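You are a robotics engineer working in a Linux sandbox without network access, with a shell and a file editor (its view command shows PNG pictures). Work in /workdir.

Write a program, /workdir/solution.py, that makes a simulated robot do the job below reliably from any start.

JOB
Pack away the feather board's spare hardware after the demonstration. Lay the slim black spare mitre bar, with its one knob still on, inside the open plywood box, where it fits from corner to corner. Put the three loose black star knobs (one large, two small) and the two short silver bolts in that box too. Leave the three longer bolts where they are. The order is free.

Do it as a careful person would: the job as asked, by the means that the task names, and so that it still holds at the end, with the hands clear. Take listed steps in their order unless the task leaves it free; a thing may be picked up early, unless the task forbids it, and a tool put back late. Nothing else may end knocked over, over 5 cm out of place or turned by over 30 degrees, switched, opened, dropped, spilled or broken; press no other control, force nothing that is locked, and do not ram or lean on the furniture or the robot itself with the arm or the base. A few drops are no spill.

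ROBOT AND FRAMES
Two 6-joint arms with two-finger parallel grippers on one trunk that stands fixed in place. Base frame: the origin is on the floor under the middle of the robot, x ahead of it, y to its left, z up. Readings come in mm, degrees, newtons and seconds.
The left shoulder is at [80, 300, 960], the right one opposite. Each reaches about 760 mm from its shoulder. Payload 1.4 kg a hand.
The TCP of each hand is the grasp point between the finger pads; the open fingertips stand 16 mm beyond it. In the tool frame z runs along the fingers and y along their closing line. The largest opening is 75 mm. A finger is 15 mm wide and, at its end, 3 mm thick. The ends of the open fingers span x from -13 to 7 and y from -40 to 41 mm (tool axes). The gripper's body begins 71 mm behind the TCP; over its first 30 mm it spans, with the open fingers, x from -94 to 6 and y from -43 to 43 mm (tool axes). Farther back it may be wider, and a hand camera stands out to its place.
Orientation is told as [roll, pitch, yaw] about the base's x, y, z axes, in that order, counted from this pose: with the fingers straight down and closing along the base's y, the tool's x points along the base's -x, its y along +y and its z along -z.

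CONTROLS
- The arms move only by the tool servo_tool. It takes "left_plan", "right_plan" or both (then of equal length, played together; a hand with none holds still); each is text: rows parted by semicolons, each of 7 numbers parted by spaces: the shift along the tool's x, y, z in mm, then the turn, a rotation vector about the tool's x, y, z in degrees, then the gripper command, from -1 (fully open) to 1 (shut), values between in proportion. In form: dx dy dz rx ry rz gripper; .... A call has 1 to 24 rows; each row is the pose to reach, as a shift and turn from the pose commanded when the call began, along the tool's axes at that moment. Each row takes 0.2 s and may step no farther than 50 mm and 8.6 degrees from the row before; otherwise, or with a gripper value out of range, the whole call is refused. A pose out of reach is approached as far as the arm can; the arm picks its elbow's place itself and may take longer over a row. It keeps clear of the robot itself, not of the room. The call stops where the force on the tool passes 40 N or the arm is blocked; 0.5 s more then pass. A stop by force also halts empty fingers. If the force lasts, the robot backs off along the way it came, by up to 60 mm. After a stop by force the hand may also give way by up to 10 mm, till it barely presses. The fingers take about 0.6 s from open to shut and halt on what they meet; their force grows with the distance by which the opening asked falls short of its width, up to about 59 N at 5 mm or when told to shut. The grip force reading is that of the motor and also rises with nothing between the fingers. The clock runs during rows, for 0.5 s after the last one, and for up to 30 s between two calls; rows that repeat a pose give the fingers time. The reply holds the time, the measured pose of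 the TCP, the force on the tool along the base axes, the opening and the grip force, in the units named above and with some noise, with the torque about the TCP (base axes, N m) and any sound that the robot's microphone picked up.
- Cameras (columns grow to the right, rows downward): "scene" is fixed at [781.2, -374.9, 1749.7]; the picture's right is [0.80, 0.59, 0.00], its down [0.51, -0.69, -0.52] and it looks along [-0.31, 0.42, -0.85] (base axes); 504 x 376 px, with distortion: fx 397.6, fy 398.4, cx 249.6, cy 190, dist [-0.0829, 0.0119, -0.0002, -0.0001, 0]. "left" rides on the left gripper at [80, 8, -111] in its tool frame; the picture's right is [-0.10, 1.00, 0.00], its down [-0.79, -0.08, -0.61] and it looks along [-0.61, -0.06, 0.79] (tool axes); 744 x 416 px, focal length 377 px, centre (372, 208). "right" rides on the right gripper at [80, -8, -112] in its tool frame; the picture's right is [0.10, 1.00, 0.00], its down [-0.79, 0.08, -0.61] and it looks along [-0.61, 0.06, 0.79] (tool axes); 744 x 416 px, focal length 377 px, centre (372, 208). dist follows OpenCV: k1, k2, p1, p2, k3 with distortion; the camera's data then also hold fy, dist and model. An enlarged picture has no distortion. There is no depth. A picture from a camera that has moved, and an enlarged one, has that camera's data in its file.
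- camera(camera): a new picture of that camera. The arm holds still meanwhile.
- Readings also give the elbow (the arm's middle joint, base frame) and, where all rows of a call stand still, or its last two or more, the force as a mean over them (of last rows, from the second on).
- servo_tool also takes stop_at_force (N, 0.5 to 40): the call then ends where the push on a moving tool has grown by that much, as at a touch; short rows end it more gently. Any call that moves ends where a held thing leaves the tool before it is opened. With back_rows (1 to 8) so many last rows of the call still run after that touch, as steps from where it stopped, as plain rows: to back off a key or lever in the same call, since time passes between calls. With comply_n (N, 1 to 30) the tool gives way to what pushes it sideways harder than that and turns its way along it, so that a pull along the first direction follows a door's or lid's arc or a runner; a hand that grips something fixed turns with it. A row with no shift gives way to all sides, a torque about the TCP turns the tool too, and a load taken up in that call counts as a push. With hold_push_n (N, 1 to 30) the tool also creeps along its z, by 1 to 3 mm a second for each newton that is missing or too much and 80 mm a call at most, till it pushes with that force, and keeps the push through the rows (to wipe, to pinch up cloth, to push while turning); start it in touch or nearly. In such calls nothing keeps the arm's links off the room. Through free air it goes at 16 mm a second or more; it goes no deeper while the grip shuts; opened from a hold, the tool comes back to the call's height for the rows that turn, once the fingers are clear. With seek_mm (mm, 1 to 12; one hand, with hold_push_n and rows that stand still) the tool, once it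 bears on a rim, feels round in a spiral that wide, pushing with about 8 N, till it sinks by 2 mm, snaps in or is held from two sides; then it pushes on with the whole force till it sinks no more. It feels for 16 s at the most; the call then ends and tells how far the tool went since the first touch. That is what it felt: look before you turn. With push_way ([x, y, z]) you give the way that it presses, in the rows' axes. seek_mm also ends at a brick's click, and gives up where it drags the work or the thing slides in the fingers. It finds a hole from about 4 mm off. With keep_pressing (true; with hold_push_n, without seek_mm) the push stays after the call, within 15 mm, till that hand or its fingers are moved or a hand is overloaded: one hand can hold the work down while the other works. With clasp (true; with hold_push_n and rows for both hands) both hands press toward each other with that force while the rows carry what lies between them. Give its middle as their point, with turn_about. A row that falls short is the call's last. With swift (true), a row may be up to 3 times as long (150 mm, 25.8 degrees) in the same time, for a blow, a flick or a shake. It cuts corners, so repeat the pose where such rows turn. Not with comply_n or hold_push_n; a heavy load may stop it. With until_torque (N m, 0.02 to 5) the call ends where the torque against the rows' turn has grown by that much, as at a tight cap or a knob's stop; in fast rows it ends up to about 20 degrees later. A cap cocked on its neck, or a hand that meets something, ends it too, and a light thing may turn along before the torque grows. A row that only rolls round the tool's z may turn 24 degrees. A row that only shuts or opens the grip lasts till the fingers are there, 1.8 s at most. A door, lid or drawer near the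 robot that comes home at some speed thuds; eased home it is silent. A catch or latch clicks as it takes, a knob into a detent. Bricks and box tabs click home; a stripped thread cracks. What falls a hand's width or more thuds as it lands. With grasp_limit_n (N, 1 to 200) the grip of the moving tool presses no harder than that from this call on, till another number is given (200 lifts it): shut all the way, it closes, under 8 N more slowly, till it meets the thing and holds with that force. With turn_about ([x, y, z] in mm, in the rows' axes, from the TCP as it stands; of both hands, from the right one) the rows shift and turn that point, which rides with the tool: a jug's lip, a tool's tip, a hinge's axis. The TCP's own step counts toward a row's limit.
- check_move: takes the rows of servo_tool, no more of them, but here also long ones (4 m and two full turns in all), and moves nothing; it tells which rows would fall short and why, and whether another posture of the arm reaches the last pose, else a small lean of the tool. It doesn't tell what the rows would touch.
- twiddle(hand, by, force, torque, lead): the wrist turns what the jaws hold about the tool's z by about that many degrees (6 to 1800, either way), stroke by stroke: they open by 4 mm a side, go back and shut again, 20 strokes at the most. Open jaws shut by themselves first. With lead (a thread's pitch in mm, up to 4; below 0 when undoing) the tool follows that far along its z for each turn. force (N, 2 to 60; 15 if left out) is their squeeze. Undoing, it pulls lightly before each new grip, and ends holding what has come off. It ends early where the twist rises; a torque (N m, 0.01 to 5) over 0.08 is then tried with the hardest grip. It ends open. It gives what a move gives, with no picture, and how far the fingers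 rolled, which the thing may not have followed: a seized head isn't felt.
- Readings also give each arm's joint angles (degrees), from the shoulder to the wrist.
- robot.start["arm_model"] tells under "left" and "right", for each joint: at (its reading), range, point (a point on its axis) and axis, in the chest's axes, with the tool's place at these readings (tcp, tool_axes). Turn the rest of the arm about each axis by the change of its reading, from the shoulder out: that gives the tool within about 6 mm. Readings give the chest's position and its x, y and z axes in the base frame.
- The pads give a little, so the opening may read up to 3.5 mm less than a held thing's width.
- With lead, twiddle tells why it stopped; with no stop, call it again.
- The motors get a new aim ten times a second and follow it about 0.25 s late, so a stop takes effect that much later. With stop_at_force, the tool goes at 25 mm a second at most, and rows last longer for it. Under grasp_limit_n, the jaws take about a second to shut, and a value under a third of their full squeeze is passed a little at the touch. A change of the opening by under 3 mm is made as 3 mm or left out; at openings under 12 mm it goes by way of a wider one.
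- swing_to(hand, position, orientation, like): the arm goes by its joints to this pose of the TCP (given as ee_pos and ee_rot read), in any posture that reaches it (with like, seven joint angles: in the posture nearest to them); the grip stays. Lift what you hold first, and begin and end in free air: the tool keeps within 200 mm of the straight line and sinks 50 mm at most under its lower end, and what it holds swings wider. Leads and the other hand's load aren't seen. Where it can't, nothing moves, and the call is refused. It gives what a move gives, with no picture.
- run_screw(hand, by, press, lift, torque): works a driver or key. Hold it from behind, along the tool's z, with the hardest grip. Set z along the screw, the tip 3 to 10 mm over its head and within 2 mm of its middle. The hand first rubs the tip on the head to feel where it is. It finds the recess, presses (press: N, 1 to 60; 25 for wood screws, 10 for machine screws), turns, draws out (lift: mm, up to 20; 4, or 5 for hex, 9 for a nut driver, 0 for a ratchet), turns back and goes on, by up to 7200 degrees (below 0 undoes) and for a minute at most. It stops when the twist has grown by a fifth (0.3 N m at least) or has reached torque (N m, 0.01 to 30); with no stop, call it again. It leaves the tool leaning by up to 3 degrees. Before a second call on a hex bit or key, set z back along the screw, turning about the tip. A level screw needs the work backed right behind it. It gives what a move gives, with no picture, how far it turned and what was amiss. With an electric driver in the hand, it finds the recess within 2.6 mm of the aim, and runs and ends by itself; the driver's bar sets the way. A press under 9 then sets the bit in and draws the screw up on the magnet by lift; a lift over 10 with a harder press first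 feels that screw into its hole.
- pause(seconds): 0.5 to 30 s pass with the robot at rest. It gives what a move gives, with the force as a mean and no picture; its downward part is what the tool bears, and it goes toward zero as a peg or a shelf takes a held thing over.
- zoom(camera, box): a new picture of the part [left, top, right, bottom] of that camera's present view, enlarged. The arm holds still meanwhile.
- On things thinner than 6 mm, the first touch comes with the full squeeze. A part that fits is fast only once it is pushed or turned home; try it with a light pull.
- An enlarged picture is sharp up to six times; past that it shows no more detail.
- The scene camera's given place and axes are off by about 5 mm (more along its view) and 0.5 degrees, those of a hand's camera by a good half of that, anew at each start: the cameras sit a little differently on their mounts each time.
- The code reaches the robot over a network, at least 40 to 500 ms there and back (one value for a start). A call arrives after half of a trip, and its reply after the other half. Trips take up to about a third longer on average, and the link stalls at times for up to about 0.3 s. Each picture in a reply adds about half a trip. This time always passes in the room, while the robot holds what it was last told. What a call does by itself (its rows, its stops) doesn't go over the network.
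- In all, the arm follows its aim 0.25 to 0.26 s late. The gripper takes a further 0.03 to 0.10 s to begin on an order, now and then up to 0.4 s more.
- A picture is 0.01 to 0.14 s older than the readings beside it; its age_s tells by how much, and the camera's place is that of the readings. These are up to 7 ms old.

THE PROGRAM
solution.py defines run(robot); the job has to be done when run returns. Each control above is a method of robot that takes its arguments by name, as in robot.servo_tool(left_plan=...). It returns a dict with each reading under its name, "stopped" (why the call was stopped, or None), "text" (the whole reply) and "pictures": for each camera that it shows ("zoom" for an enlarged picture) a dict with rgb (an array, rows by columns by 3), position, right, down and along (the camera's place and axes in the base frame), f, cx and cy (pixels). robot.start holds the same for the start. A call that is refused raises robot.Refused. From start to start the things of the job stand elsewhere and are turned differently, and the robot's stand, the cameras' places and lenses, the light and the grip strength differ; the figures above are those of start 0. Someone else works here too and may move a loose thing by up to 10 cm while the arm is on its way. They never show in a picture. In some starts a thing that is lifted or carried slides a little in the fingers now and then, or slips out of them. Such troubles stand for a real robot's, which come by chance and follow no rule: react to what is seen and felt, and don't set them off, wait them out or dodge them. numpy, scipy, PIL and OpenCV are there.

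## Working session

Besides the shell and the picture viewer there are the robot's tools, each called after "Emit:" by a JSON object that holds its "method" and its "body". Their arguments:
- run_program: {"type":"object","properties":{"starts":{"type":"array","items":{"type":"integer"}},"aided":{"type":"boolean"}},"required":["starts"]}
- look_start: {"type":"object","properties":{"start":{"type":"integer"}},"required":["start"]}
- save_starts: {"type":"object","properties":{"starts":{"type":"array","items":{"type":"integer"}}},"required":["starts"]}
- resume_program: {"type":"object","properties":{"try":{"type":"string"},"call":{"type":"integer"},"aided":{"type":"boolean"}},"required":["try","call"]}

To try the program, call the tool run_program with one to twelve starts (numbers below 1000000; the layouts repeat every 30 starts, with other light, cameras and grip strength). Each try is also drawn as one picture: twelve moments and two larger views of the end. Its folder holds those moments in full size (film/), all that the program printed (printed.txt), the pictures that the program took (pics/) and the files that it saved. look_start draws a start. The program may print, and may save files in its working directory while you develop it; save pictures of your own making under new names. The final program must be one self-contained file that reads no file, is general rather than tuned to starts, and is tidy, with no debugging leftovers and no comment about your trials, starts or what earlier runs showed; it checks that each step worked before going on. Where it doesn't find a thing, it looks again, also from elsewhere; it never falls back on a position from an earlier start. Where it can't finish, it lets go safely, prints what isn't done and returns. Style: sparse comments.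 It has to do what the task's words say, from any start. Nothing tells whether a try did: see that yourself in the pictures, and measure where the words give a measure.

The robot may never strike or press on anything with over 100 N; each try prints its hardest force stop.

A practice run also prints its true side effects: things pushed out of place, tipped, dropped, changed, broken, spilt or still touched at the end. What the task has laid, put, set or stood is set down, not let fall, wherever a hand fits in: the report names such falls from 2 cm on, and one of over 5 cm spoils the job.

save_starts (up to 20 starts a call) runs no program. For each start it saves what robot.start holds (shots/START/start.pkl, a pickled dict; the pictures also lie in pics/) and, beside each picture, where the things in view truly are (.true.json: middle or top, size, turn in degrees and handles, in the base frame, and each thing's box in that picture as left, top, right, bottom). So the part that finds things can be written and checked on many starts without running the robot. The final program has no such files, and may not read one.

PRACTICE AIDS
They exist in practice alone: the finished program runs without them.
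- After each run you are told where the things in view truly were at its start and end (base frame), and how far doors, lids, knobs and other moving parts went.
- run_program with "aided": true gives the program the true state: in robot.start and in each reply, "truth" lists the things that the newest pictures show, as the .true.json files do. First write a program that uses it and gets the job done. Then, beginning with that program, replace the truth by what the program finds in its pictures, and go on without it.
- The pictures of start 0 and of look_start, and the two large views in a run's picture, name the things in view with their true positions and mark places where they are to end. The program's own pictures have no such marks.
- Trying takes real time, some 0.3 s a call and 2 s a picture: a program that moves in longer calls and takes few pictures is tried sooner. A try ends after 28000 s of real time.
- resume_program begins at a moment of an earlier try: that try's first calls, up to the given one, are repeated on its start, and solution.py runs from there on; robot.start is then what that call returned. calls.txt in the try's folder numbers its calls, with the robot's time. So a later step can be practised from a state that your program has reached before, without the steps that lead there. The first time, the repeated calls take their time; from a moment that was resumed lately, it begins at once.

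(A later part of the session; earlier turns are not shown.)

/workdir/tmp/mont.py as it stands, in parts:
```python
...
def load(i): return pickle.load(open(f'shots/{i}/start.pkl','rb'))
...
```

View /workdir/tmp/s0.png

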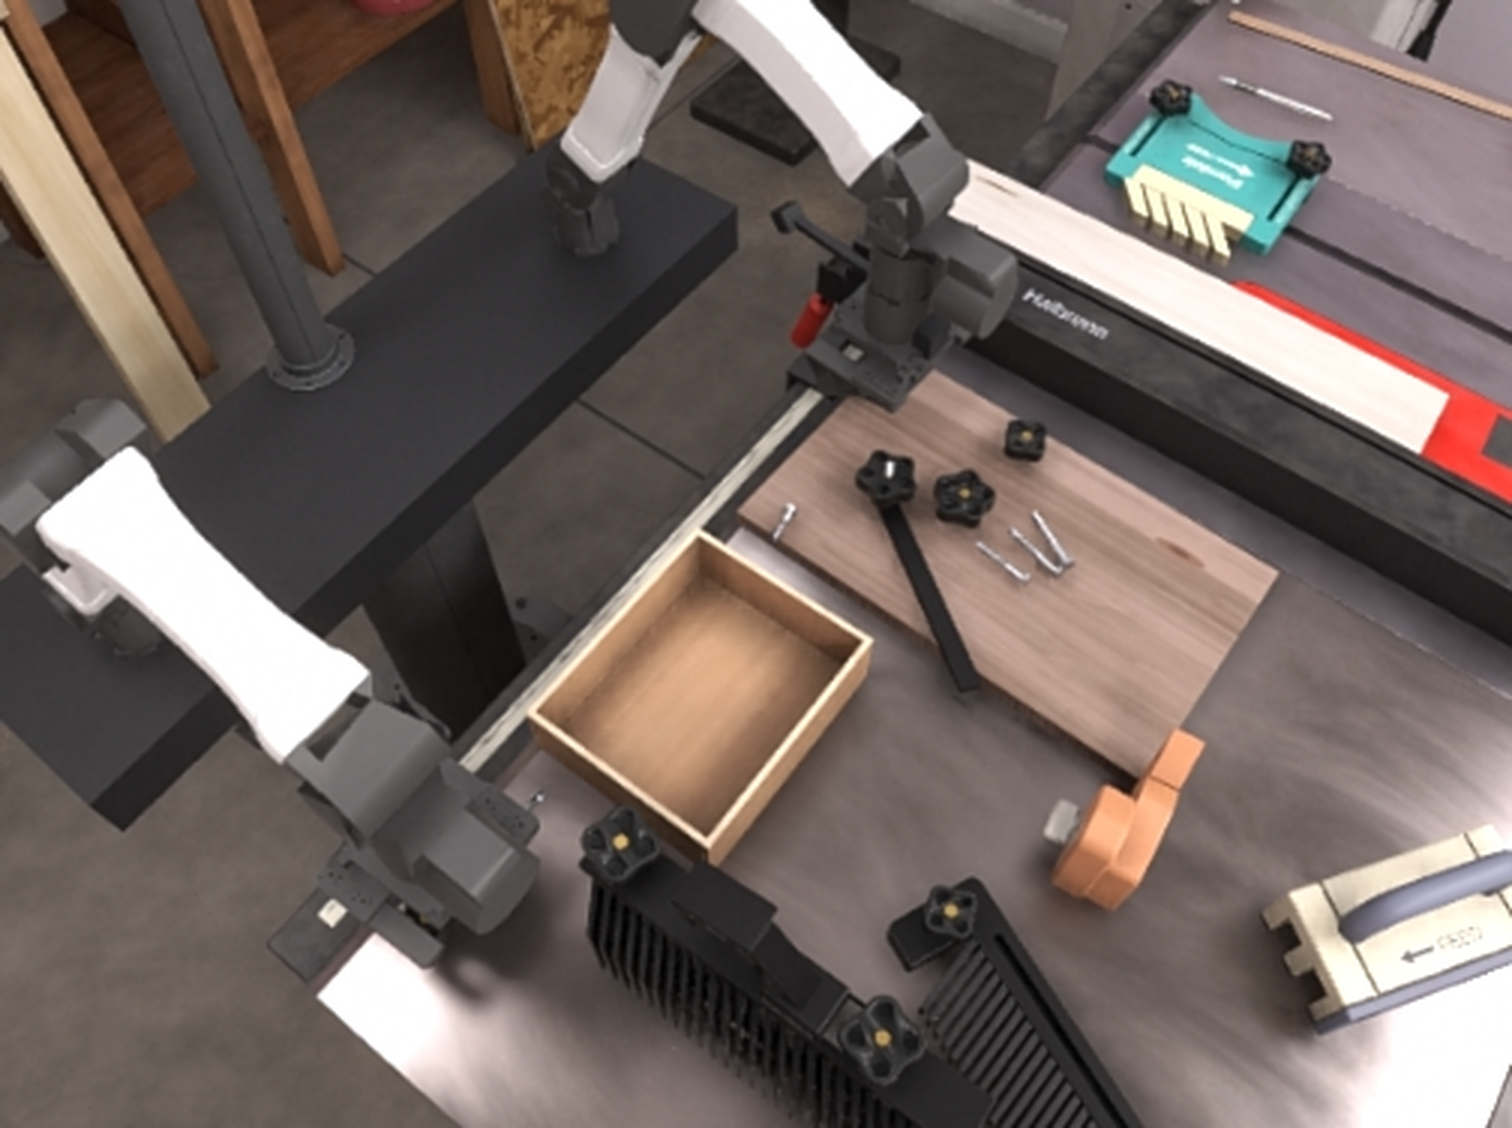

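View /workdir/tmp/m0.png

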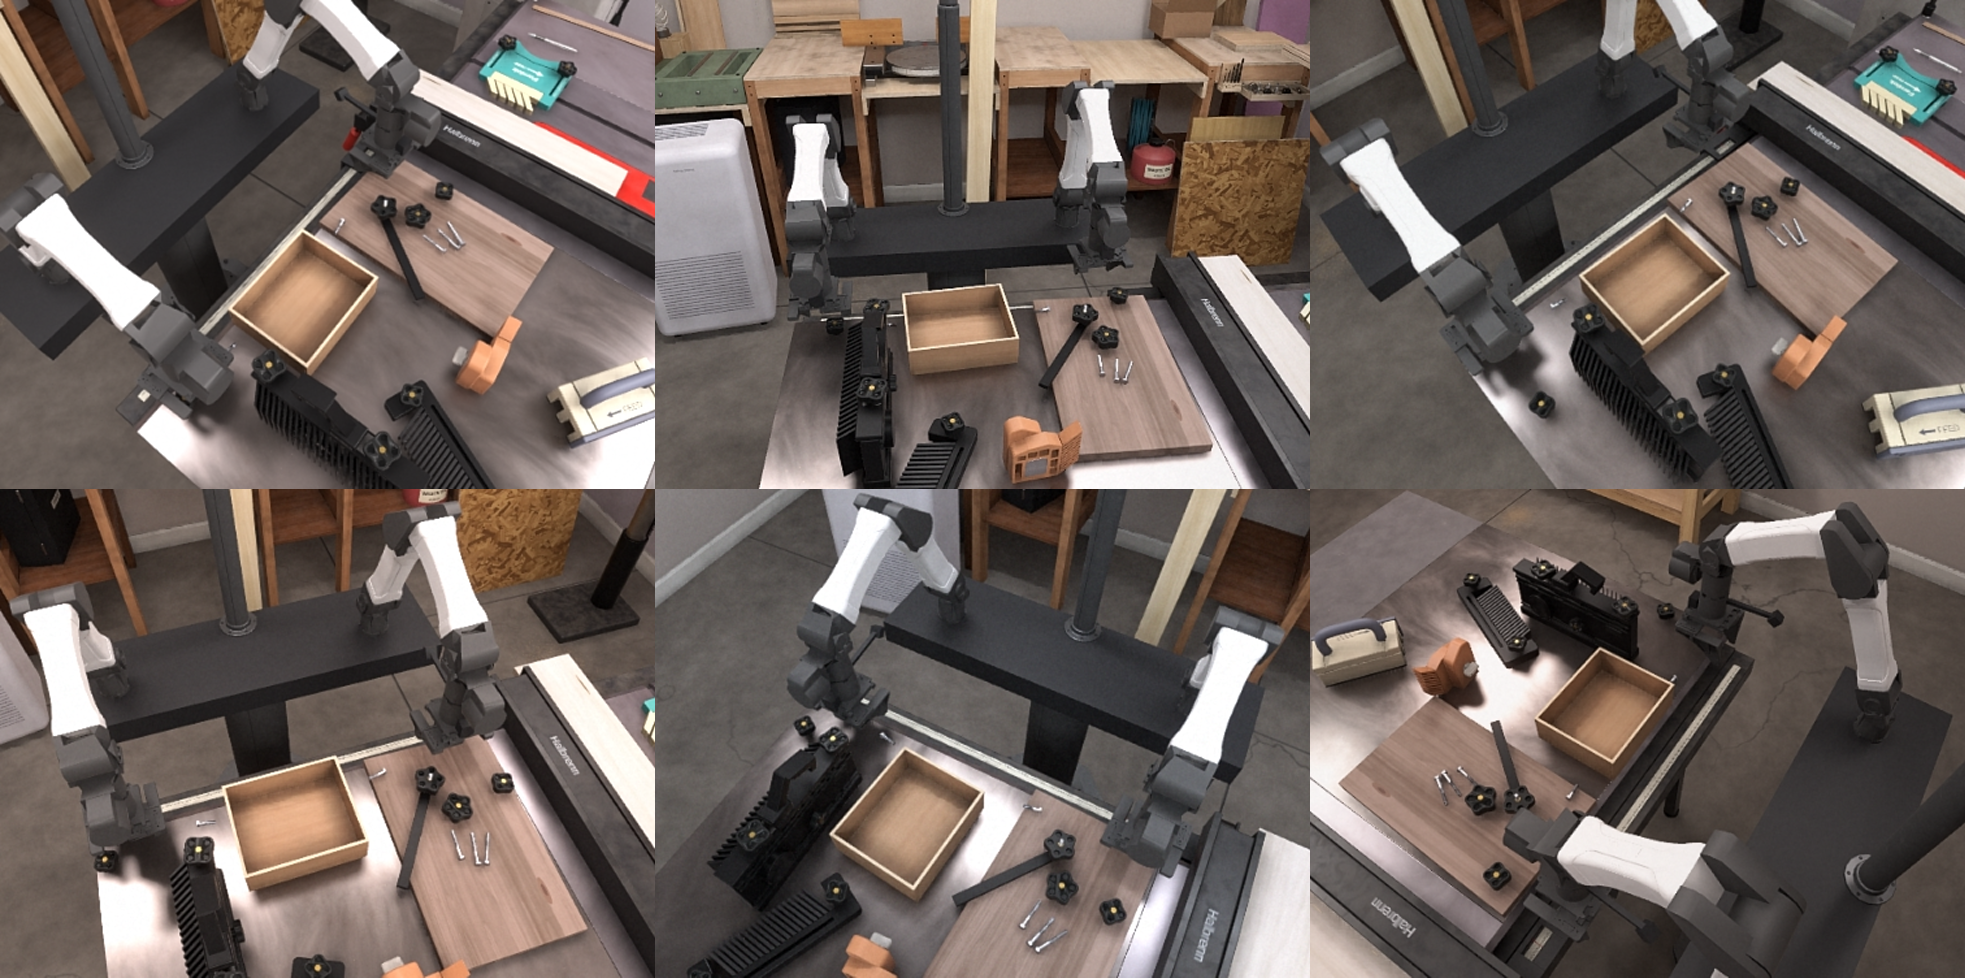

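View /workdir/tmp/m6.png

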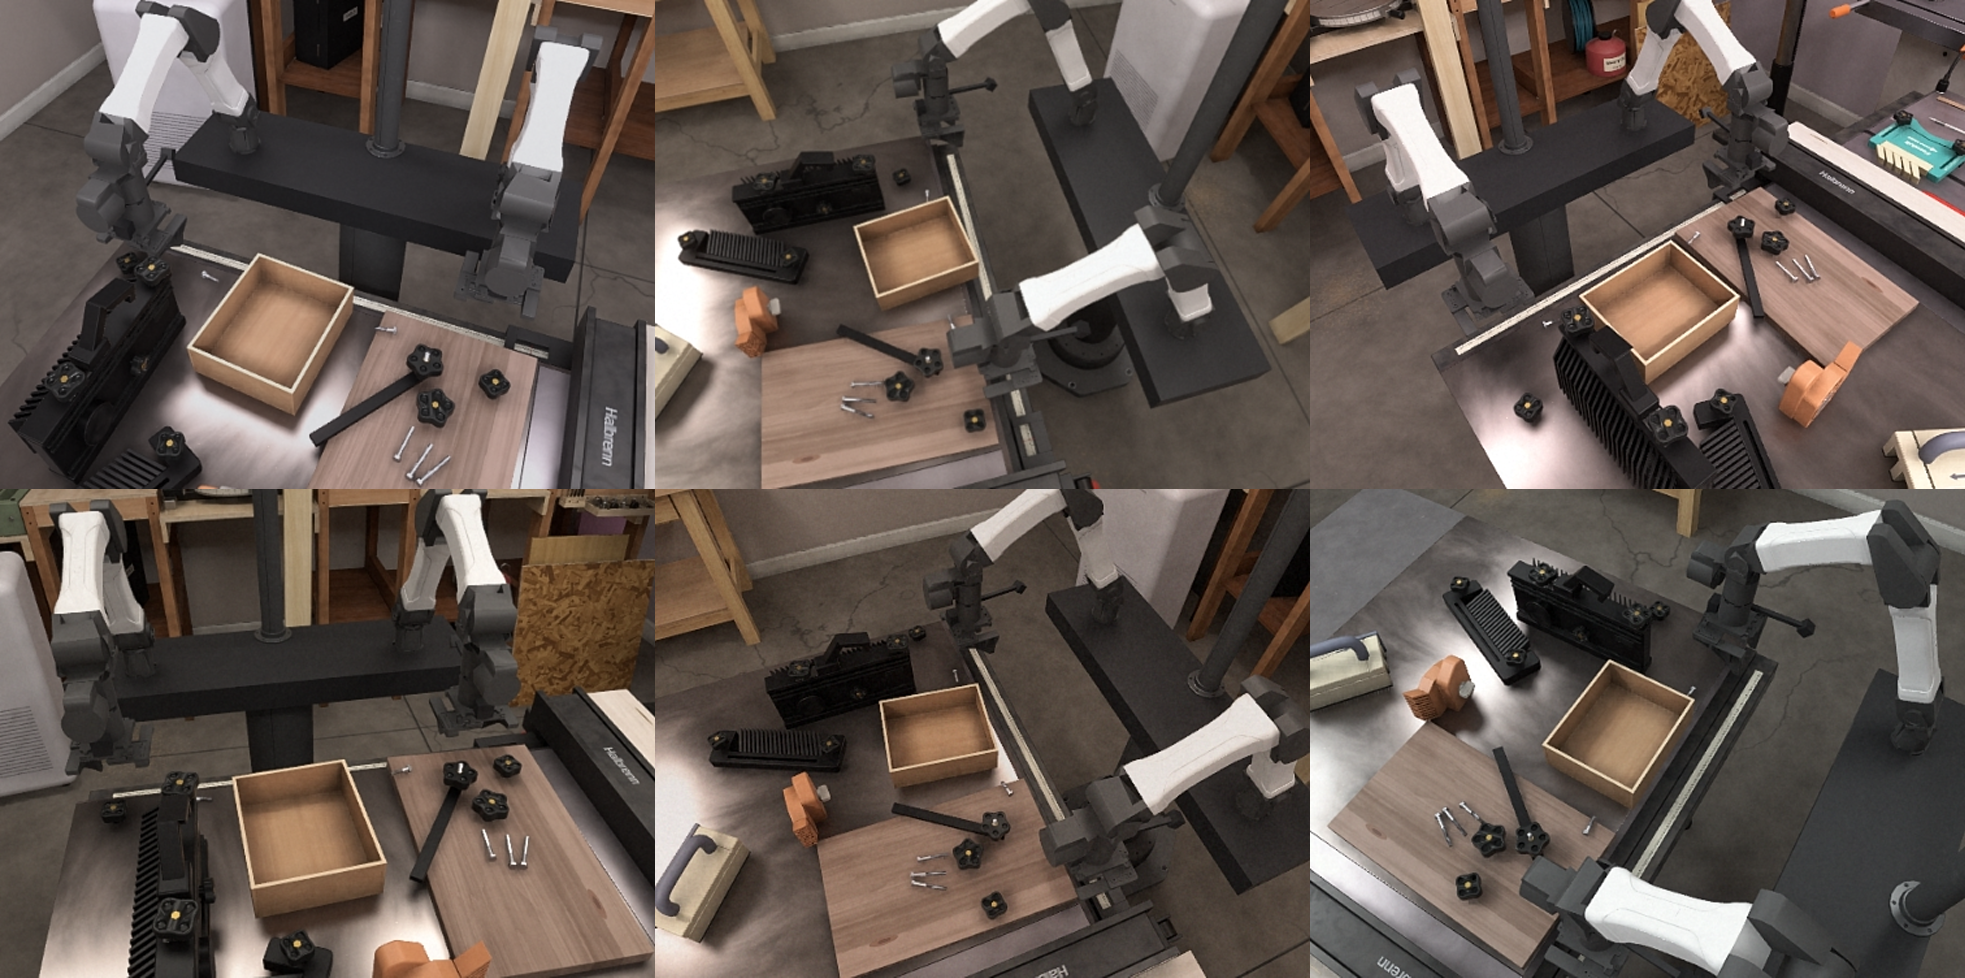

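View /workdir/tmp/m12.png

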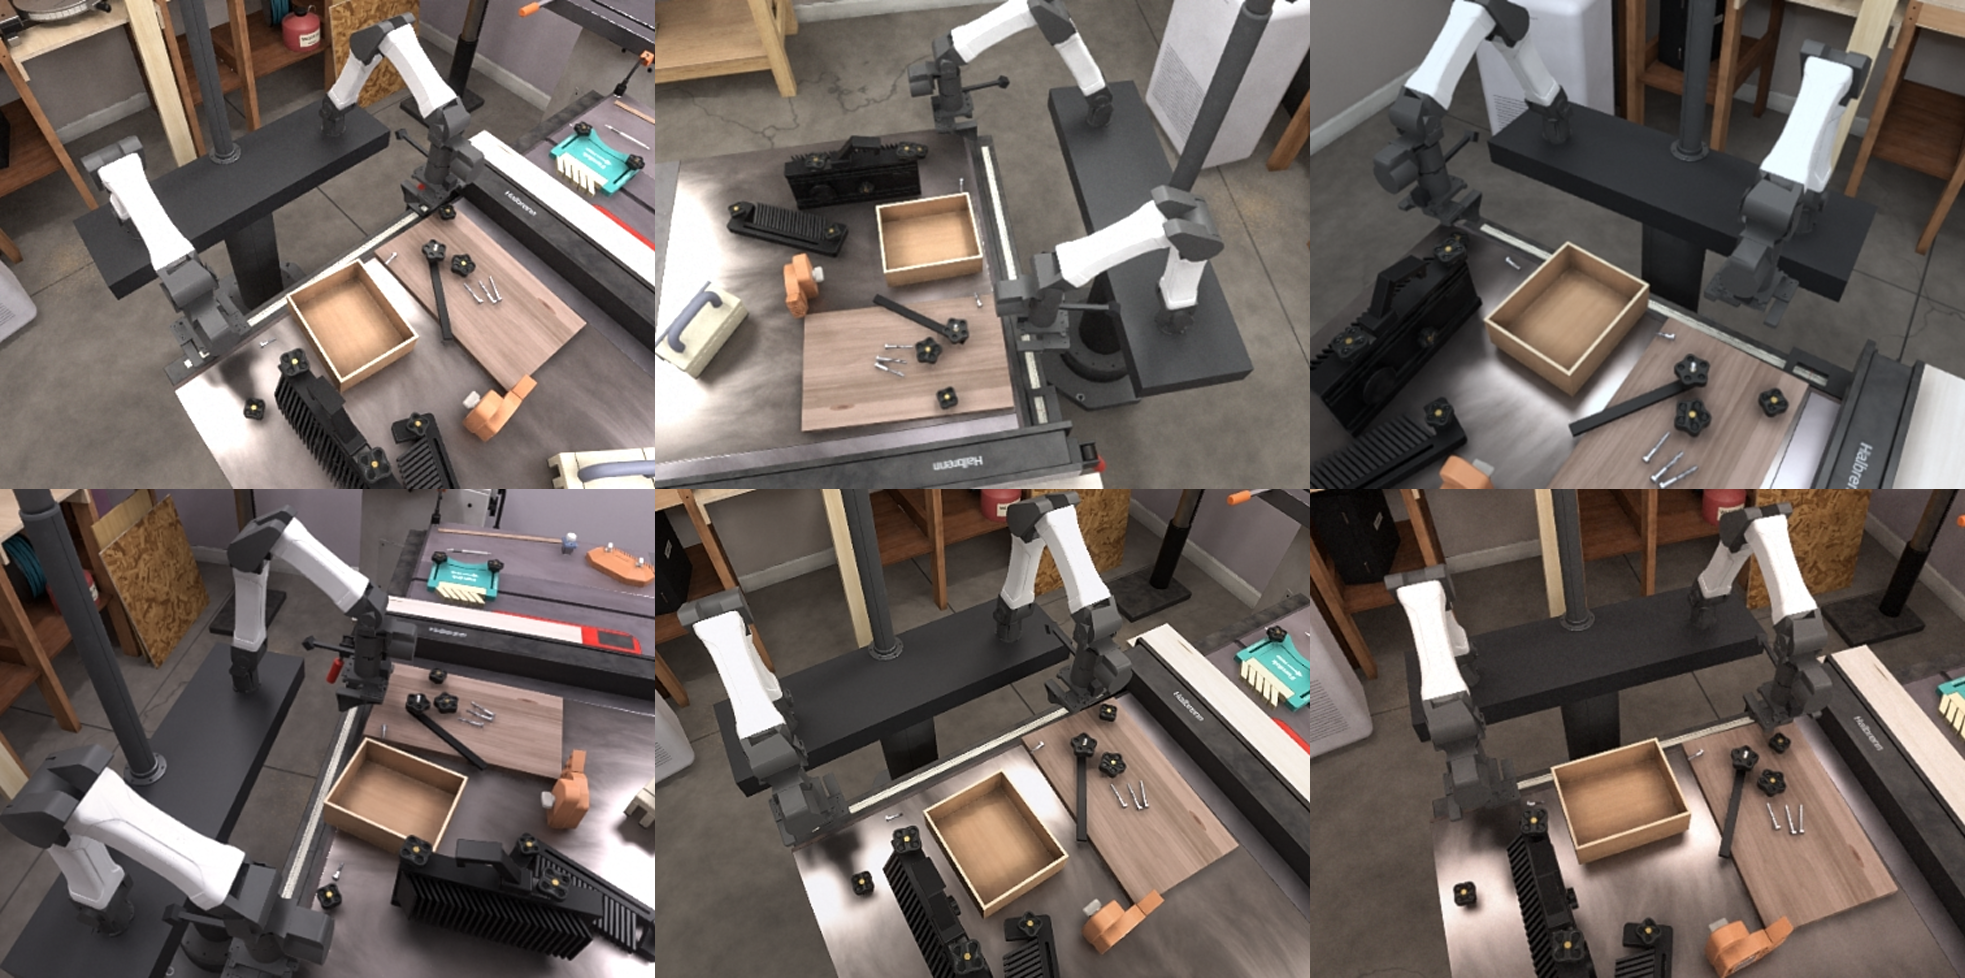

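```bash
cd /workdir; cat > tmp/base.py <<'E'
import numpy as np, pickle, time
from scipy.spatial.transform import Rotation as Rot
R0 = np.diag([-1., 1., -1.])
def rot_of(rpy): return Rot.from_euler('xyz', rpy, degrees=True).as_matrix() @ R0
def pose(r, h): return np.array(r[h+'_ee_pos'], float), rot_of(r[h+'_ee_rot'])
class Bot:
    def __init__(s, robot):
        s.robot = robot; s.last = robot.start; s.grip = {'left': -1, 'right': -1}; s.log = []
    def keep(s, r, tag=''):
        s.log.append((tag, r)); 
        if 'left_ee_pos' in r: s.last = r
        return r
    def move(s, h, p, rpy, grip=None, step=40, hold=0, **kw):
        p0, Rm = pose(s.last, h)
        d = Rm.T @ (np.array(p, float) - p0)
        w = Rot.from_matrix(Rm.T @ rot_of(rpy)).as_rotvec(degrees=True)
        n = int(max(1, np.ceil(np.linalg.norm(d)/step), np.ceil(np.linalg.norm(w)/8)))
        if grip is not None: s.grip[h] = grip
        rows = [list(d*min(k,n)/n)+list(w*min(k,n)/n)+[s.grip[h]] for k in range(1, n+1+hold)]
        txt = '; '.join(' '.join('%.2f' % v for v in r) for r in rows)
        r = s.robot.servo_tool(**{h+'_plan': txt}, **kw)
        p1, R1 = pose(r, h)
        print('move', h, np.round(p), rpy, '->', np.round(p1-p,1), r[h+'_ee_rot'], r[h+'_contact_force'], r['stopped'], list(r['pictures']), 't', r['t'])
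        return s.keep(r, 'move')
    def save(s): pickle.dump(s.log, open('log.pkl', 'wb'))
def project(c, P):
    d = np.array(P, float) - c['position']
    x, y = d @ c['right'] / (d @ c['along']), d @ c['down'] / (d @ c['along'])
    if 'dist' in c:
        k1,k2,p1,p2,k3 = c['dist']; r2 = x*x+y*y; g = 1+k1*r2+k2*r2*r2+k3*r2**3
        x, y = x*g+2*p1*x*y+p2*(r2+2*x*x), y*g+p1*(r2+2*y*y)+2*p2*x*y
    return np.array([c['cx']+c['f']*x, c['cy']+c.get('fy', c['f'])*y]).T
E
cat tmp/base.py > solution.py; cat >> solution.py <<'E'
def run(robot):
    b = Bot(robot); b.keep(robot.start, 'start')
    T = robot.start['truth']
    print(type(T), T if not isinstance(T, list) else len(T))
    r = b.move('left', [330, 330, 1050], [0,0,0]); print(r['text']); print(r.keys())
    b.move('right', [330, -330, 1050], [0,0,0])
    r = b.keep(robot.camera(camera='scene'), 'scene'); print(r['text']); print(r.keys())
    sc = r['pictures']['scene']
    for P, half in [([540,190,900], 42), ([510,-70,900], 84), ([452,-218,874], 42), ([560,-230,950], 84), ([458,-330,883],42)]:
        u, v = project(sc, P)
        r = b.keep(robot.zoom(camera='scene', box=[int(u-half), int(v-half*.75), int(u+half), int(v+half*.75)]), 'zoom')
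        print({k:(v if k!='rgb' else v.shape) for k,v in r['pictures']['zoom'].items()})
    print(r['text'])
    for p, rpy in [([480,200,1050],[0,0,0]), ([480,200,1050],[0,0,0]), ([520,180,1000],[0,0,0]), ([480,-50,1080],[0,0,0]), ([480,-50,1080],[0,0,0]), ([480,-50,1080],[0,25,0]), ([500,-50,1080],[0,0,-40]), ([500,-50,1080],[0,0,40]), ([500,-50,1000],[0,0,0])]:
        b.move('left', p, rpy)
        b.keep(robot.camera(camera='left'), 'left')
    r = b.keep(robot.zoom(camera='left', box=[186,104,558,312]), 'zoom')
    print({k:(v if k!='rgb' else v.shape) for k,v in r['pictures']['zoom'].items()})
    b.move('left', [500,-50,1000],[0,0,0], grip=1, hold=3)
    b.keep(robot.camera(camera='left'), 'left')
    b.keep(robot.camera(camera='scene'), 'scene')
    b.save()
E
```

```text
(no output)
```

Emit:
{"method": "run_program", "body": {"starts": [0], "aided": true}}

```text
start 0: the program ran to its end; ended at 14 s after 30 calls; force stops 0; side effects: none; picture: runs/004_start0/film.png
truly, at the start (base frame, mm): spare mitre bar middle [589.0, 127.0, 918.0], turned 144.0 degrees; plywood box top [510.0, -70.0, 875.0], turned 90.0 degrees; large star knob middle [577.0, 210.0, 905.0], turned 110.0 degrees; plywood box middle [510.0, -70.0, 901.0], turned 90.0 degrees; small four-lobed knob middle [458.0, -330.0, 883.0], turned 56.0 degrees; small four-lobed knob middle [589.0, 298.0, 903.0], turned 71.0 degrees; short hex bolt middle [462.0, 103.0, 894.0], turned 179.0 degrees; short hex bolt middle [452.0, -218.0, 874.0], turned -180.0 degrees; threaded star knob middle [518.0, 178.0, 918.0], turned 144.0 degrees; fence lock lever middle [277.0, 438.0, 772.0], turned to -0.0 degrees (shut 0.0, open 70.0); tall board far knob middle [570.0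, -227.0, 1013.0], turned to 0.0 degrees (shut 0.0, open 270.0); walnut panel middle [627.0, 208.0, 880.0], turned 88.0 degrees; hex bolt middle [635.0, 183.0, 894.0], turned -94.0 degrees; hex bolt middle [658.0, 230.0, 894.0], turned -116.0 degrees; hex bolt middle [652.0, 210.0, 894.0], turned -102.0 degrees; tall board comb middle [696.0, -262.0, 939.0], slid to 0.0 (shut 0.0, open 9.0)
truly, at the end (base frame, mm): spare mitre bar middle [589.0, 127.0, 918.0], turned 144.0 degrees; plywood box top [510.0, -70.0, 875.0], turned 90.0 degrees; large star knob middle [577.0, 210.0, 905.0], turned 110.0 degrees; plywood box middle [510.0, -70.0, 901.0], turned 90.0 degrees; small four-lobed knob middle [458.0, -330.0, 883.0], turned 56.0 degrees; small four-lobed knob middle [589.0, 298.0, 903.0], turned 71.0 degrees; short hex bolt middle [462.0, 103.0, 894.0], turned 179.0 degrees; short hex bolt middle [452.0, -218.0, 874.0], turned -180.0 degrees; threaded star knob middle [518.0, 178.0, 918.0], turned 144.0 degrees; tall board far knob middle [570.0, -227.0, 1013.0], turned to 0.0 degrees (shut 0.0, open 270.0); walnut panel middle [627.0, 208.0, 880.0], turned 88.0 degrees; hex bolt middle [635.0, 183.0, 894.0], turned -94.0 degrees; hex bolt middle [652.0, 210.0, 894.0], turned -102.0 degrees; hex bolt middle [658.0, 230.0, 894.0], turned -116.0 degrees; hold-down arm middle [672.0, -229.0, 1041.0], turned to -0.0 degrees (shut 0.0, open 60.0); fence lock lever middle [277.0, 438.0, 772.0], turned to -0.0 degrees (shut 0.0, open 70.0)
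truly, parts that move: fence lock lever turns from 0 (shut) to 70 (open) degrees: -0 at the start, -0 to -0 on the way, -0 at the end; tall board far knob turns from 0 (shut) to 270 (open) degrees: 0 at the start, 0 to 0 on the way, 0 at the end; tall board comb slides from 0 (shut) to 9 (open) mm: 0 at the start, 0 to 0 on the way, 0 at the end; hold-down arm turns from 0 (shut) to 60 (open) degrees: -0 at the start, -0 to -0 on the way, -0 at the end
7, 'age_s': 0.078, 'rgb': (376, 504, 3)}
{'position': array([ 781.2, -374.9, 1749.7]), 'right': array([0.8037, 0.595 , 0.    ]), 'down': array([ 0.5072, -0.6851, -0.5229]), 'along': array([-0.3111,  0.4203, -0.8524]), 'f': 1177.6, 'cx': 298.9, 'cy': 65.4, 'age_s': 0.055, 'rgb': (376, 504, 3)}
{'position': array([ 781.2, -374.9, 1749.7]), 'right': array([0.8037, 0.595 , 0.    ]), 'down': array([ 0.5072, -0.6851, -0.5229]), 'along': array([-0.3111,  0.4203, -0.8524]), 'f': 2327.1, 'cx': 693.2, 'cy': -275.2, 'age_s': 0.042, 'rgb': (376, 504, 3)}
{'position': array([ 781.2, -374.9, 1749.7]), 'right': array([0.8037, 0.595 , 0.    ]), 'down': array([ 0.5072, -0.6851, -0.5229]), 'along': array([-0.3111,  0.4203, -0.8524]), 'f': 1155.9, 'cx': 385.1, 'cy': -107.7, 'age_s': 0.039, 'rgb': (376, 504, 3)}
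{'position': array([ 781.2, -374.9, 1749.7]), 'right': array([0.8037, 0.595 , 0.    ]), 'down': array([ 0.5072, -0.6851, -0.5229]), 'along': array([-0.3111,  0.4203, -0.8524]), 'f': 2269.7, 'cx': 871.8, 'cy': -492.9, 'age_s': 0.072, 'rgb': (376, 504, 3)}
5.71 times; it has an f, cx and cy of its own
move left [ 480  200 1050] [0, 0, 0] -> [-137.2  121.6  -20.6] [0.2, -0.5, 0.0] [-4.4, 0.3, -3.9] None [] t 4.7
move left [ 480  200 1050] [0, 0, 0] -> [-128.4  113.1  -21. ] [0.2, -0.8, -0.3] [-0.5, 0.7, -0.9] None [] t 5.6
move left [ 520  180 1000] [0, 0, 0] -> [-151.5  118.8   24.5] [0.2, -0.8, -0.4] [-5.8, -0.1, -4.5] None [] t 6.5
move left [ 480  -50 1080] [0, 0, 0] -> [-108.6  337.8  -55.4] [0.0, -1.1, -0.1] [-3.9, 0.8, -2.4] None [] t 7.4
move left [ 480  -50 1080] [0, 0, 0] -> [-104.2  327.3  -55.3] [0.1, -1.6, -0.4] [0.7, 0.4, 1.0] None [] t 8.3
move left [ 480  -50 1080] [0, 25, 0] -> [-104.3  324.6  -55.4] [0.0, -1.6, -0.1] [-2.8, 1.2, -1.3] None [] t 9.2
move left [ 500  -50 1080] [0, 0, -40] -> [-121.7  314.7  -55.5] [-0.1, -1.8, -1.3] [-4.8, 1.6, -2.6] None [] t 10.2
move left [ 500  -50 1080] [0, 0, 40] -> [-118.7  306.9  -55.7] [-0.2, -2.1, -0.2] [-0.1, -0.5, 0.4] None [] t 11.1
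move left [ 500  -50 1000] [0, 0, 0] -> [-110.3  284.4   19.9] [-0.3, -2.0, -0.3] [-5.5, 2.3, -3.9] None [] t 12.0
{'position': array([ 306.3,  244.1, 1128.1]), 'right': array([ 0.101 ,  0.9948, -0.0012]), 'down': array([ 0.764 , -0.0768,  0.6407]), 'along': array([ 0.6373, -0.0656, -0.7678]), 'f': 754.6, 'cx': 372.0, 'cy': 208.0, 'age_s': 0.055, 'rgb': (416, 744, 3)}
move left [ 500  -50 1000] [0, 0, 0] -> [-103.8  265.9   17.1] [-0.3, -2.6, 0.0] [-0.2, -0.3, 0.2] None [] t 13.5
```

```bash
cd /workdir; ls runs/004_start0 runs/004_start0/pics; head -c 3500 runs/004_start0/printed.txt | tail -c 3400; cut -c1-400 runs/004_start0/calls.txt | head -20
```

```text
runs/004_start0:
calls.txt
film
film.png
log.pkl
pics
printed.txt
solution.py

runs/004_start0/pics:
000_left.json
000_left.png
000_right.json
000_right.png
000_scene.json
000_scene.png
003_scene.json
003_scene.png
004_zoom.json
004_zoom.png
005_zoom.json
005_zoom.png
006_zoom.json
006_zoom.png
007_zoom.json
007_zoom.png
008_zoom.json
008_zoom.png
010_left.json
010_left.png
012_left.json
012_left.png
014_left.json
014_left.png
016_left.json
016_left.png
019_left.json
019_left.png
021_left.json
021_left.png
023_left.json
023_left.png
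025_left.json
025_left.png
027_left.json
027_left.png
028_zoom.json
028_zoom.png
031_left.json
031_left.png
032_scene.json
032_scene.png
-1.0, 2.1] None [] t 1.6
t: 1.6
left_ee_pos: [337.8, 325.9, 1025.5]
left_ee_rot: [0.1, 0.5, 0.3]
left_contact_force: [5.3, -1.0, 2.1]
left_moment: [0.09, 0.04, 0.07]
left_opening: 75.0
left_grasp_force: 0.0
left_joint angles: [-4.6, 12.5, 0.0, 80.3, 87.7, 90.1, -4.3]
left_elbow: [137.1, 305.9, 1218.0]
left hand out of reach, approached as far as the arm can: row 5 (row 5: joint 4 at its end (1 is at the shoulder); short by 22.0 mm and 0.0 degrees)
right_ee_pos: [400.1, -301.6, 887.2]
right_ee_rot: [-0.5, -0.9, 0.3]
right_contact_force: [-0.4, -0.4, 0.0]
right_moment: [-0.01, 0.03, 0.0]
right_opening: 75.0
right_grasp_force: 0.0
right_joint angles: [0.0, 26.4, 0.0, 93.1, 59.6, 90.5, -0.3]
right_elbow: [197.0, -300.1, 1196.1]
left joints allow a turn about the tool's z of: [120.0, -130.0]
chest position: [0.0, -0.1, 959.9]
chest axes: [[1.0, 0.0, 0.0], [0.0, 1.0, 0.0], [0.0, 0.0, 1.0]]
dict_keys(['stopped', 'text', 't', 'left_ee_pos', 'left_ee_rot', 'left_contact_force', 'left_moment', 'left_opening', 'left_grasp_force', 'left_joint angles', 'left_elbow', 'left hand out of reach, approached as far as the arm can', 'right_ee_pos', 'right_ee_rot', 'right_contact_force', 'right_moment', 'right_opening', 'right_grasp_force', 'right_joint angles', 'right_elbow', "left joints allow a turn about the tool's z of", 'chest position', 'chest axes', 'truth', 'pictures'])
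move right [ 330 -330 1050] [0, 0, 0] -> [ 14.6   4.4 -26.3] [-0.5, -1.0, 0.0] [-4.4, 0.3, -5.4] None [] t 3.2
taken
dict_keys(['stopped', 'text', 'taken', 'truth', 'pictures'])
{'position': array([ 781.2, -374.9, 1749.7]), 'right': array([0.8037, 0.595 , 0.    ]), 'down': array([ 0.5072, -0.6851, -0.5229]), 'along': array([-0.3111,  0.4203, -0.8524]), 'f': 2364.9, 'cx': -73.5, 'cy': 340.7, 'age_s': 0.078, 'rgb': (376, 504, 3)}
{'position': array([ 781.2, -374.9, 1749.7]), 'right': array([0.8037, 0.595 , 0.    ]), 'down': array([ 0.5072, -0.6851, -0.5229]), 'along': array([-0.3111,  0.4203, -0.8524]), 'f': 1177.6, 'cx': 298.9, 'cy': 65.4, 'age_s': 0.055, 'rgb': (376, 504, 3)}
{'position': array([ 781.2, -374.9, 1749.7]), 'right': array([0.8037, 0.595 , 0.    ]), 'down': array([ 0.5072, -0.6851, -0.5229]), 'along': array([-0.3111,  0.4203, -0.8524]), 'f': 2327.1, 'cx': 693.2, 'cy': -275.2, 'age_s': 0.042, 'rgb': (376, 504, 3)}
{'position': array([ 781.2, -374.9, 1749.7]), 'right': array([0.8037, 0.595 , 0.    ]), 'down': array([ 0.5072, -0.6851, -0.5229]), 'along': array([-0.3111,  0.4203, -0.8524]), 'f': 1155.9, 'cx': 385.1, 'cy': -107.7, 'age_s': 0.039, 'rgb': (376, 504, 3)}
{'position': array([ 781.2, -374.9, 1749.7]), 'right': array([0.8037, 0.595 , 0.    ]), 'down': array([ 0.5072, -0.6851, -0.5229]), 'along': array([-0.3111,  0.4203, -0.8524]), 'f': 2269.7, 'cx': 871.8, 'cy': -492.9, 'age_s': 0.072, 'rgb': (376, 504, 3)}
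5.71 times; it has an f, cx and cy of its own
move left [ 480  200 1050] [0, 0, 0] -> [-137.2  121.6  -20.6] [0.2, -0.5, 0.0] [-4.4, 0.3, -3.9] None [] t 4.7
move left [ 480  200 1050] [0, 0, 0] -> [-128.4  113.1  -21. ] [0.2, -0.8, -0.3] [-0.5, 0.7, -0.9] None [] t 5.6
move left [ 520  180 1000] [0, 0, 0] -> [-151.5  118.8   24.5] [0.2, -0.8, -0.4] [-5.8, -0.1, -4.5] None [] t 6.5
move left [ 480  -50 1080] [0, 0, 0] -> [-108.6  337.8  -55.4] [0.0, -1.1, -0.1] [-3.9, 0.8, -2.4] None [] t 7.4
move left [ 480  -50 1080] [0, 0, 0] -> [-104.2  327.3  -55.3] [0.1, -1.1 1.6 s servo_tool
2 3.2 s servo_tool
3 3.3 s camera
4 3.4 s zoom
5 3.5 s zoom
6 3.6 s zoom
7 3.8 s zoom
8 3.9 s zoom
9 4.7 s servo_tool
10 4.8 s camera
11 5.6 s servo_tool
12 5.7 s camera
13 6.5 s servo_tool
14 6.6 s camera
15 7.4 s servo_tool
16 7.5 s camera
17 8.3 s servo_tool
18 8.4 s camera
19 9.2 s servo_tool
20 9.3 s camera
```

```bash
cd /workdir; python3 - <<'E'
import pickle
L=pickle.load(open('runs/004_start0/log.pkl','rb'))
for t,r in L:
    if t=='move':
        print([l for l in r['text'].split('\n') if 'reach' in l or 'left_joint' in l or 'left_ee_pos' in l or 'allow' in l])
E
```

```text
['left_ee_pos: [337.8, 325.9, 1025.5]', 'left_joint angles: [-4.6, 12.5, 0.0, 80.3, 87.7, 90.1, -4.3]', 'left hand out of reach, approached as far as the arm can: row 5 (row 5: joint 4 at its end (1 is at the shoulder); short by 22.0 mm and 0.0 degrees)', "left joints allow a turn about the tool's z of: [120.0, -130.0]"]
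['left_ee_pos: [337.7, 326.1, 1025.7]', 'left_joint angles: [-4.6, 12.5, 0.0, 80.3, 87.7, 90.2, -4.3]', 'right hand out of reach, approached as far as the arm can: row 5 (row 5: joint 4 at its end (1 is at the shoulder); short by 22.0 mm and 0.0 degrees)', "right joints allow a turn about the tool's z of: [130.0, -120.0]"]
['left_ee_pos: [342.8, 321.6, 1029.4]', 'left_joint angles: [-3.7, 12.8, 0.0, 78.9, 87.8, 90.2, -3.7]', 'left hand out of reach, approached as far as the arm can: row 1 (row 1: joint 4 at its end (1 is at the shoulder); short by 29.0 mm and 0.0 degrees)', "left joints allow a turn about the tool's z of: [120.0, -130.0]"]
['left_ee_pos: [351.6, 313.1, 1029.0]', 'left_joint angles: [-2.1, 14.5, 0.0, 76.8, 87.8, 90.2, -2.3]', 'left hand out of reach, approached as far as the arm can: row 1 (row 1: joint 4 at its end (1 is at the shoulder); short by 25.0 mm and 0.0 degrees)', "left joints allow a turn about the tool's z of: [120.0, -120.0]"]
['left_ee_pos: [368.5, 298.8, 1024.5]', 'left_joint angles: [0.3, 18.3, 0.0, 72.9, 88.0, 90.2, -0.1]', 'left hand out of reach, approached as far as the arm can: row 1 (row 1: joint 4 at its end (1 is at the shoulder); short by 12.0 mm and 0.0 degrees)', "left joints allow a turn about the tool's z of: [120.0, -120.0]"]
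['left_ee_pos: [371.4, 287.8, 1024.6]', 'left_joint angles: [2.0, 18.8, 0.0, 72.2, 87.9, 90.0, 1.9]', 'left hand out of reach, approached as far as the arm can: row 1 (row 1: joint 4 at its end (1 is at the shoulder); short by 26.0 mm and 0.0 degrees)', "left joints allow a turn about the tool's z of: [120.0, -120.0]"]
['left_ee_pos: [375.8, 277.3, 1024.7]', 'left_joint angles: [3.7, 19.5, 0.0, 71.2, 87.7, 90.2, 3.3]', 'left hand out of reach, approached as far as the arm can: row 1 (row 1: joint 4 at its end (1 is at the shoulder); short by 31.0 mm and 0.0 degrees)', "left joints allow a turn about the tool's z of: [120.0, -120.0]"]
['left_ee_pos: [375.7, 274.6, 1024.6]', 'left_joint angles: [4.1, 19.5, 0.0, 71.2, 87.7, 90.1, 4.0]', 'left hand out of reach, approached as far as the arm can: row 1 (row 1: joint 4 at its end (1 is at the shoulder); short by 36.0 mm and 3.0 degrees)', "left joints allow a turn about the tool's z of: [130.0, -120.0]"]
['left_ee_pos: [378.3, 264.7, 1024.5]', 'left_joint angles: [5.7, 20.2, 0.0, 70.2, 87.8, 90.1, 4.5]', 'left hand out of reach, approached as far as the arm can: row 1 (row 1: joint 4 at its end (1 is at the shoulder); short by 30.0 mm and 3.0 degrees)', "left joints allow a turn about the tool's z of: [130.0, -110.0]"]
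['left_ee_pos: [381.3, 256.9, 1024.3]', 'left_joint angles: [6.8, 20.8, 0.0, 69.3, 87.7, 90.1, 6.6]', 'left hand out of reach, approached as far as the arm can: row 1 (row 1: joint 4 at its end (1 is at the shoulder); short by 29.0 mm and 3.0 degrees)', "left joints allow a turn about the tool's z of: [130.0, -110.0]"]
['left_ee_pos: [389.7, 234.4, 1019.9]', 'left_joint angles: [10.0, 23.6, 0.0, 66.5, 87.8, 90.1, 9.7]', 'left hand out of reach, approached as far as the arm can: row 1 (row 1: joint 4 at its end (1 is at the shoulder); short by 13.0 mm and 0.0 degrees)', "left joints allow a turn about the tool's z of: [130.0, -110.0]"]
['left_ee_pos: [396.2, 215.9, 1017.1]', 'left_joint angles: [12.6, 25.6, 0.0, 64.2, 87.7, 90.3, 12.6]', 'left hand out of reach, approached as far as the arm can: row 1 (row 1: joint 4 at its end (1 is at the shoulder); short by 20.0 mm and 1.0 degrees)', "left joints allow a turn about the tool's z of: [130.0, -110.0]"]
```

View /workdir/runs/004_start0/pics/004_zoom.png

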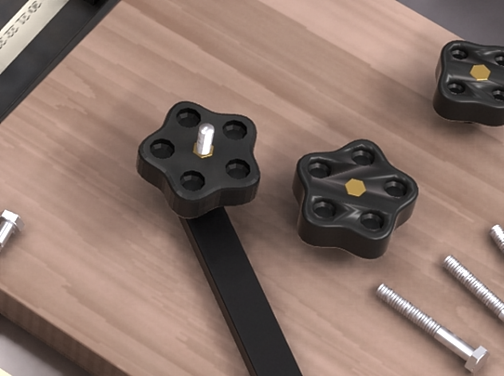

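```bash
cd /workdir; cat >> tmp/base.py <<'E'
class Kin:
    def __init__(s, start, h):
        m = start['arm_model'][h]; idx = [0,1,3,4,5,6]; s.idx = idx
        s.at = np.array(m['at'])[idx]; s.rng = np.array(m['range'])[idx]
        s.pt = np.array(m['point'])[idx] + np.array(start['chest position']); s.ax = np.array(m['axis'], float)[idx]
        s.ax /= np.linalg.norm(s.ax, axis=1)[:, None]
        s.tcp = np.array(m['tcp']) + np.array(start['chest position'])
        s.R = Rot.from_matrix(np.array(m['tool_axes']).T).as_matrix()
    def fk(s, q, full=False):
        R = np.eye(3); t = np.zeros(3); A = []; P = []
        Rs = Rot.from_rotvec(s.ax*np.radians(np.asarray(q)-s.at)[:, None]).as_matrix()
        for i in range(6):
            A.append(R@s.ax[i]); P.append(R@s.pt[i]+t)
            t = t + R@(s.pt[i]-Rs[i]@s.pt[i]); R = R@Rs[i]
        if full: return R@s.tcp+t, R@s.R, np.array(A), np.array(P)
        return R@s.tcp+t, R@s.R
    def ik(s, p, R, q, margin=2):
        q = np.array(q, float)
        for _ in range(40):
            p1, R1, A, P = s.fk(q, True)
            e = np.r_[p-p1, 150*Rot.from_matrix(R@R1.T).as_rotvec()]
            if np.linalg.norm(e) < .1: break
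            J = np.vstack([np.cross(A, p1-P).T, 150*A.T])
            dq = np.degrees(np.linalg.solve(J.T@J+25*np.eye(6), J.T@e))
            q = q+dq*min(1, 20/np.abs(dq).max())
        ok = np.linalg.norm(e) < 1 and np.all(q > s.rng[:,0]+margin) and np.all(q < s.rng[:,1]-margin)
        return q, ok
E
python3 - <<'E'
import sys; sys.path.insert(0,'tmp')
from base import *
L=pickle.load(open('runs/004_start0/log.pkl','rb'))
st=L[0][1]
K=Kin(st,'left')
for t,r in L:
    if t=='move':
        q=np.array(r['left_joint angles'])[K.idx]; p,R=K.fk(q); p1,R1=pose(r,'left'); print(np.round(p-p1,1), np.round(Rot.from_matrix(R@R1.T).as_rotvec(degrees=True),1))
print('max z by x and pitch')
for pitch in [20,10,0,-10,-20,-30,-45]:
    row=[]
    for x in range(250,801,50):
        zs=[z for z in range(870,1400,10) if K.ik(np.array([x,300,z]),rot_of([0,pitch,0]),K.at)[1]]
        row.append(f"{x}:{zs[0]}-{zs[-1]}" if zs else f"{x}:--")
    print(pitch,' '.join(row))
E
```

```text
[-0.1 -0.   0.2] [-0.  0.  0.]
[-0.1  0.1  0.1] [ 0.1  0.  -0. ]
[-0.2  0.   0. ] [0. 0. 0.]
[ 0.4 -0.1  0. ] [ 0.  -0.1  0.1]
[0.  0.2 0.1] [ 0. -0.  0.]
[ 0.1 -0.2 -0.1] [-0. -0. -0.]
[ 0.1  0.3 -0.3] [ 0. -0.  0.]
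[ 0.  -0.1 -0.2] [-0. -0.  0.]
[ 0.1  0.3 -0.1] [ 0.1 -0.   0.1]
[ 0.3 -0.1  0.2] [ 0.  -0.1  0. ]
[ 0.3  0.1 -0.2] [ 0.  -0.1  0. ]
[ 0.1 -0.  -0.2] [0.1 0.1 0. ]
max z by x and pitch
20 250:870-960 300:870-950 350:870-920 400:870-880 450:-- 500:-- 550:-- 600:-- 650:-- 700:-- 750:-- 800:--
10 250:870-990 300:870-980 350:870-970 400:870-940 450:870-890 500:-- 550:-- 600:-- 650:-- 700:-- 750:-- 800:--
0 250:870-1020 300:870-1020 350:870-1010 400:870-990 450:870-960 500:870-910 550:-- 600:-- 650:-- 700:-- 750:-- 800:--
-10 250:870-1050 300:870-1060 350:870-1060 400:870-1050 450:870-1020 500:870-990 550:870-920 600:-- 650:-- 700:-- 750:-- 800:--
-20 250:870-1090 300:870-1100 350:870-1100 400:870-1100 450:870-1080 500:870-1050 550:870-1000 600:870-910 650:-- 700:-- 750:-- 800:--
-30 250:870-1130 300:870-1140 350:870-1150 400:870-1150 450:870-1130 500:870-1110 550:870-1070 600:870-1000 650:870-900 700:-- 750:-- 800:--
-45 250:870-1200 300:870-1220 350:870-1220 400:870-1220 450:870-1210 500:870-1190 550:870-1150 600:870-1100 650:870-1040 700:870-950 750:-- 800:--
```

```bash
cd /workdir; cat >> tmp/base.py <<'E'
def tool(head, lean, roll=0):
    """heading of the lean, forward lean, roll about own z (deg)"""
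    return Rot.from_euler('ZY', [head, -lean], degrees=True).as_matrix() @ R0 @ Rot.from_euler('z', roll, degrees=True).as_matrix()
def rpy_of(R): return Rot.from_matrix(R @ R0).as_euler('xyz', degrees=True)
def zoom_at(b, sc, P, half):
    u, v = project(sc, P)
    u = np.clip(u, half, 504-half); v = np.clip(v, half*.75, 376-half*.75)
    return b.keep(b.robot.zoom(camera='scene', box=[int(u-half), int(v-half*.75), int(u+half), int(v+half*.75)]), 'zoom')
E
python3 - <<'E'
import sys; sys.path.insert(0,'tmp')
from base import *
st=pickle.load(open('shots/0/start.pkl','rb'))
K=Kin(st,'left')
print('max r (from base axis at x=60) at z=895 / z=960')
for roll in [0,30,60,90,115]:
  row=[]
  for lean in [0,10,15,20,25,30,35,40,45,55]:
    o=[]
    for z in (895,960):
        rs=[r for r in range(400,760,5) if K.ik(np.array([60+r,300,z]),tool(0,lean,roll),K.at+[0,20,-30,0,0,0])[1]]
        o.append(rs[-1] if rs else 0)
    row.append(f"{lean}:{o[0]}/{o[1]}")
  print(roll,' '.join(row))
E
cat tmp/base.py > solution.py; cat >> solution.py <<'E'
def run(robot):
    b = Bot(robot); b.keep(robot.start, 'start')
    sc = robot.start['pictures']['scene']
    b.move('left', [330, 300, 1000], [0,-10,0])
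    b.move('right', [330, -330, 1000], [0,-10,0])
    b.move('left', [400, 200, 1050], [0,-30,0])
    # side view of the hand
    p = np.array([520, 150, 1150.])
    v = sc['position'] - p; v /= np.linalg.norm(v)
    K = Kin(robot.start, 'left')
    for which, axis in (('y', 1), ('x', 0)):
        best = None
        for sgn in (1, -1):
            for a in range(0, 360, 10):
                e = sgn*v; u = np.cross(e, [0,0,1.]); u /= np.linalg.norm(u); w = np.cross(e, u)
                z = np.cos(np.radians(a))*u + np.sin(np.radians(a))*w
                R = np.array([np.cross(e, z), e, z]).T if axis == 1 else np.array([e, np.cross(z, e), z]).T
                q, ok = K.ik(p, R, K.at, 5)
                if ok and z[2] < 0.1:
                    c = np.abs(q-K.at).sum()
                    if best is None or c < best[0]: best = (c, R)
        print(which, best)
        if best is None: continue
        r = b.keep(robot.swing_to(hand='left', position=list(p), orientation=list(rpy_of(best[1]))), 'swing')
        print(r['left_ee_pos'], r['left_ee_rot'], rpy_of(best[1]), r['t'])
        zoom_at(b, sc, p+best[1]@[-15,0,-85], 90)
        zoom_at(b, sc, p+best[1]@[0,0,-30], 45)
        r = b.keep(robot.servo_tool(left_plan='0 0 0 0 0 0 1'), 'shut')
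        zoom_at(b, sc, p+best[1]@[0,0,-30], 45)
        r = b.keep(robot.servo_tool(left_plan='0 0 0 0 0 0 -1'), 'open')
    b.save()
E
```

```text
max r (from base axis at x=60) at z=895 / z=960
0 0:450/0 10:500/465 15:525/490 20:545/515 25:570/540 30:590/565 35:615/585 40:635/610 45:655/635 55:695/675
30 0:455/405 10:505/470 15:530/500 20:550/525 25:575/545 30:595/570 35:620/595 40:640/615 45:660/640 55:700/680
60 0:470/415 10:525/485 15:545/515 20:570/540 25:590/565 30:610/585 35:635/610 40:655/630 45:675/655 55:710/695
90 0:490/440 10:545/510 15:570/540 20:590/565 25:610/585 30:635/610 35:655/635 40:675/655 45:695/675 55:725/710
115 0:510/460 10:565/530 15:590/560 20:610/585 25:630/610 30:655/630 35:675/650 40:690/675 45:710/695 55:740/725
```

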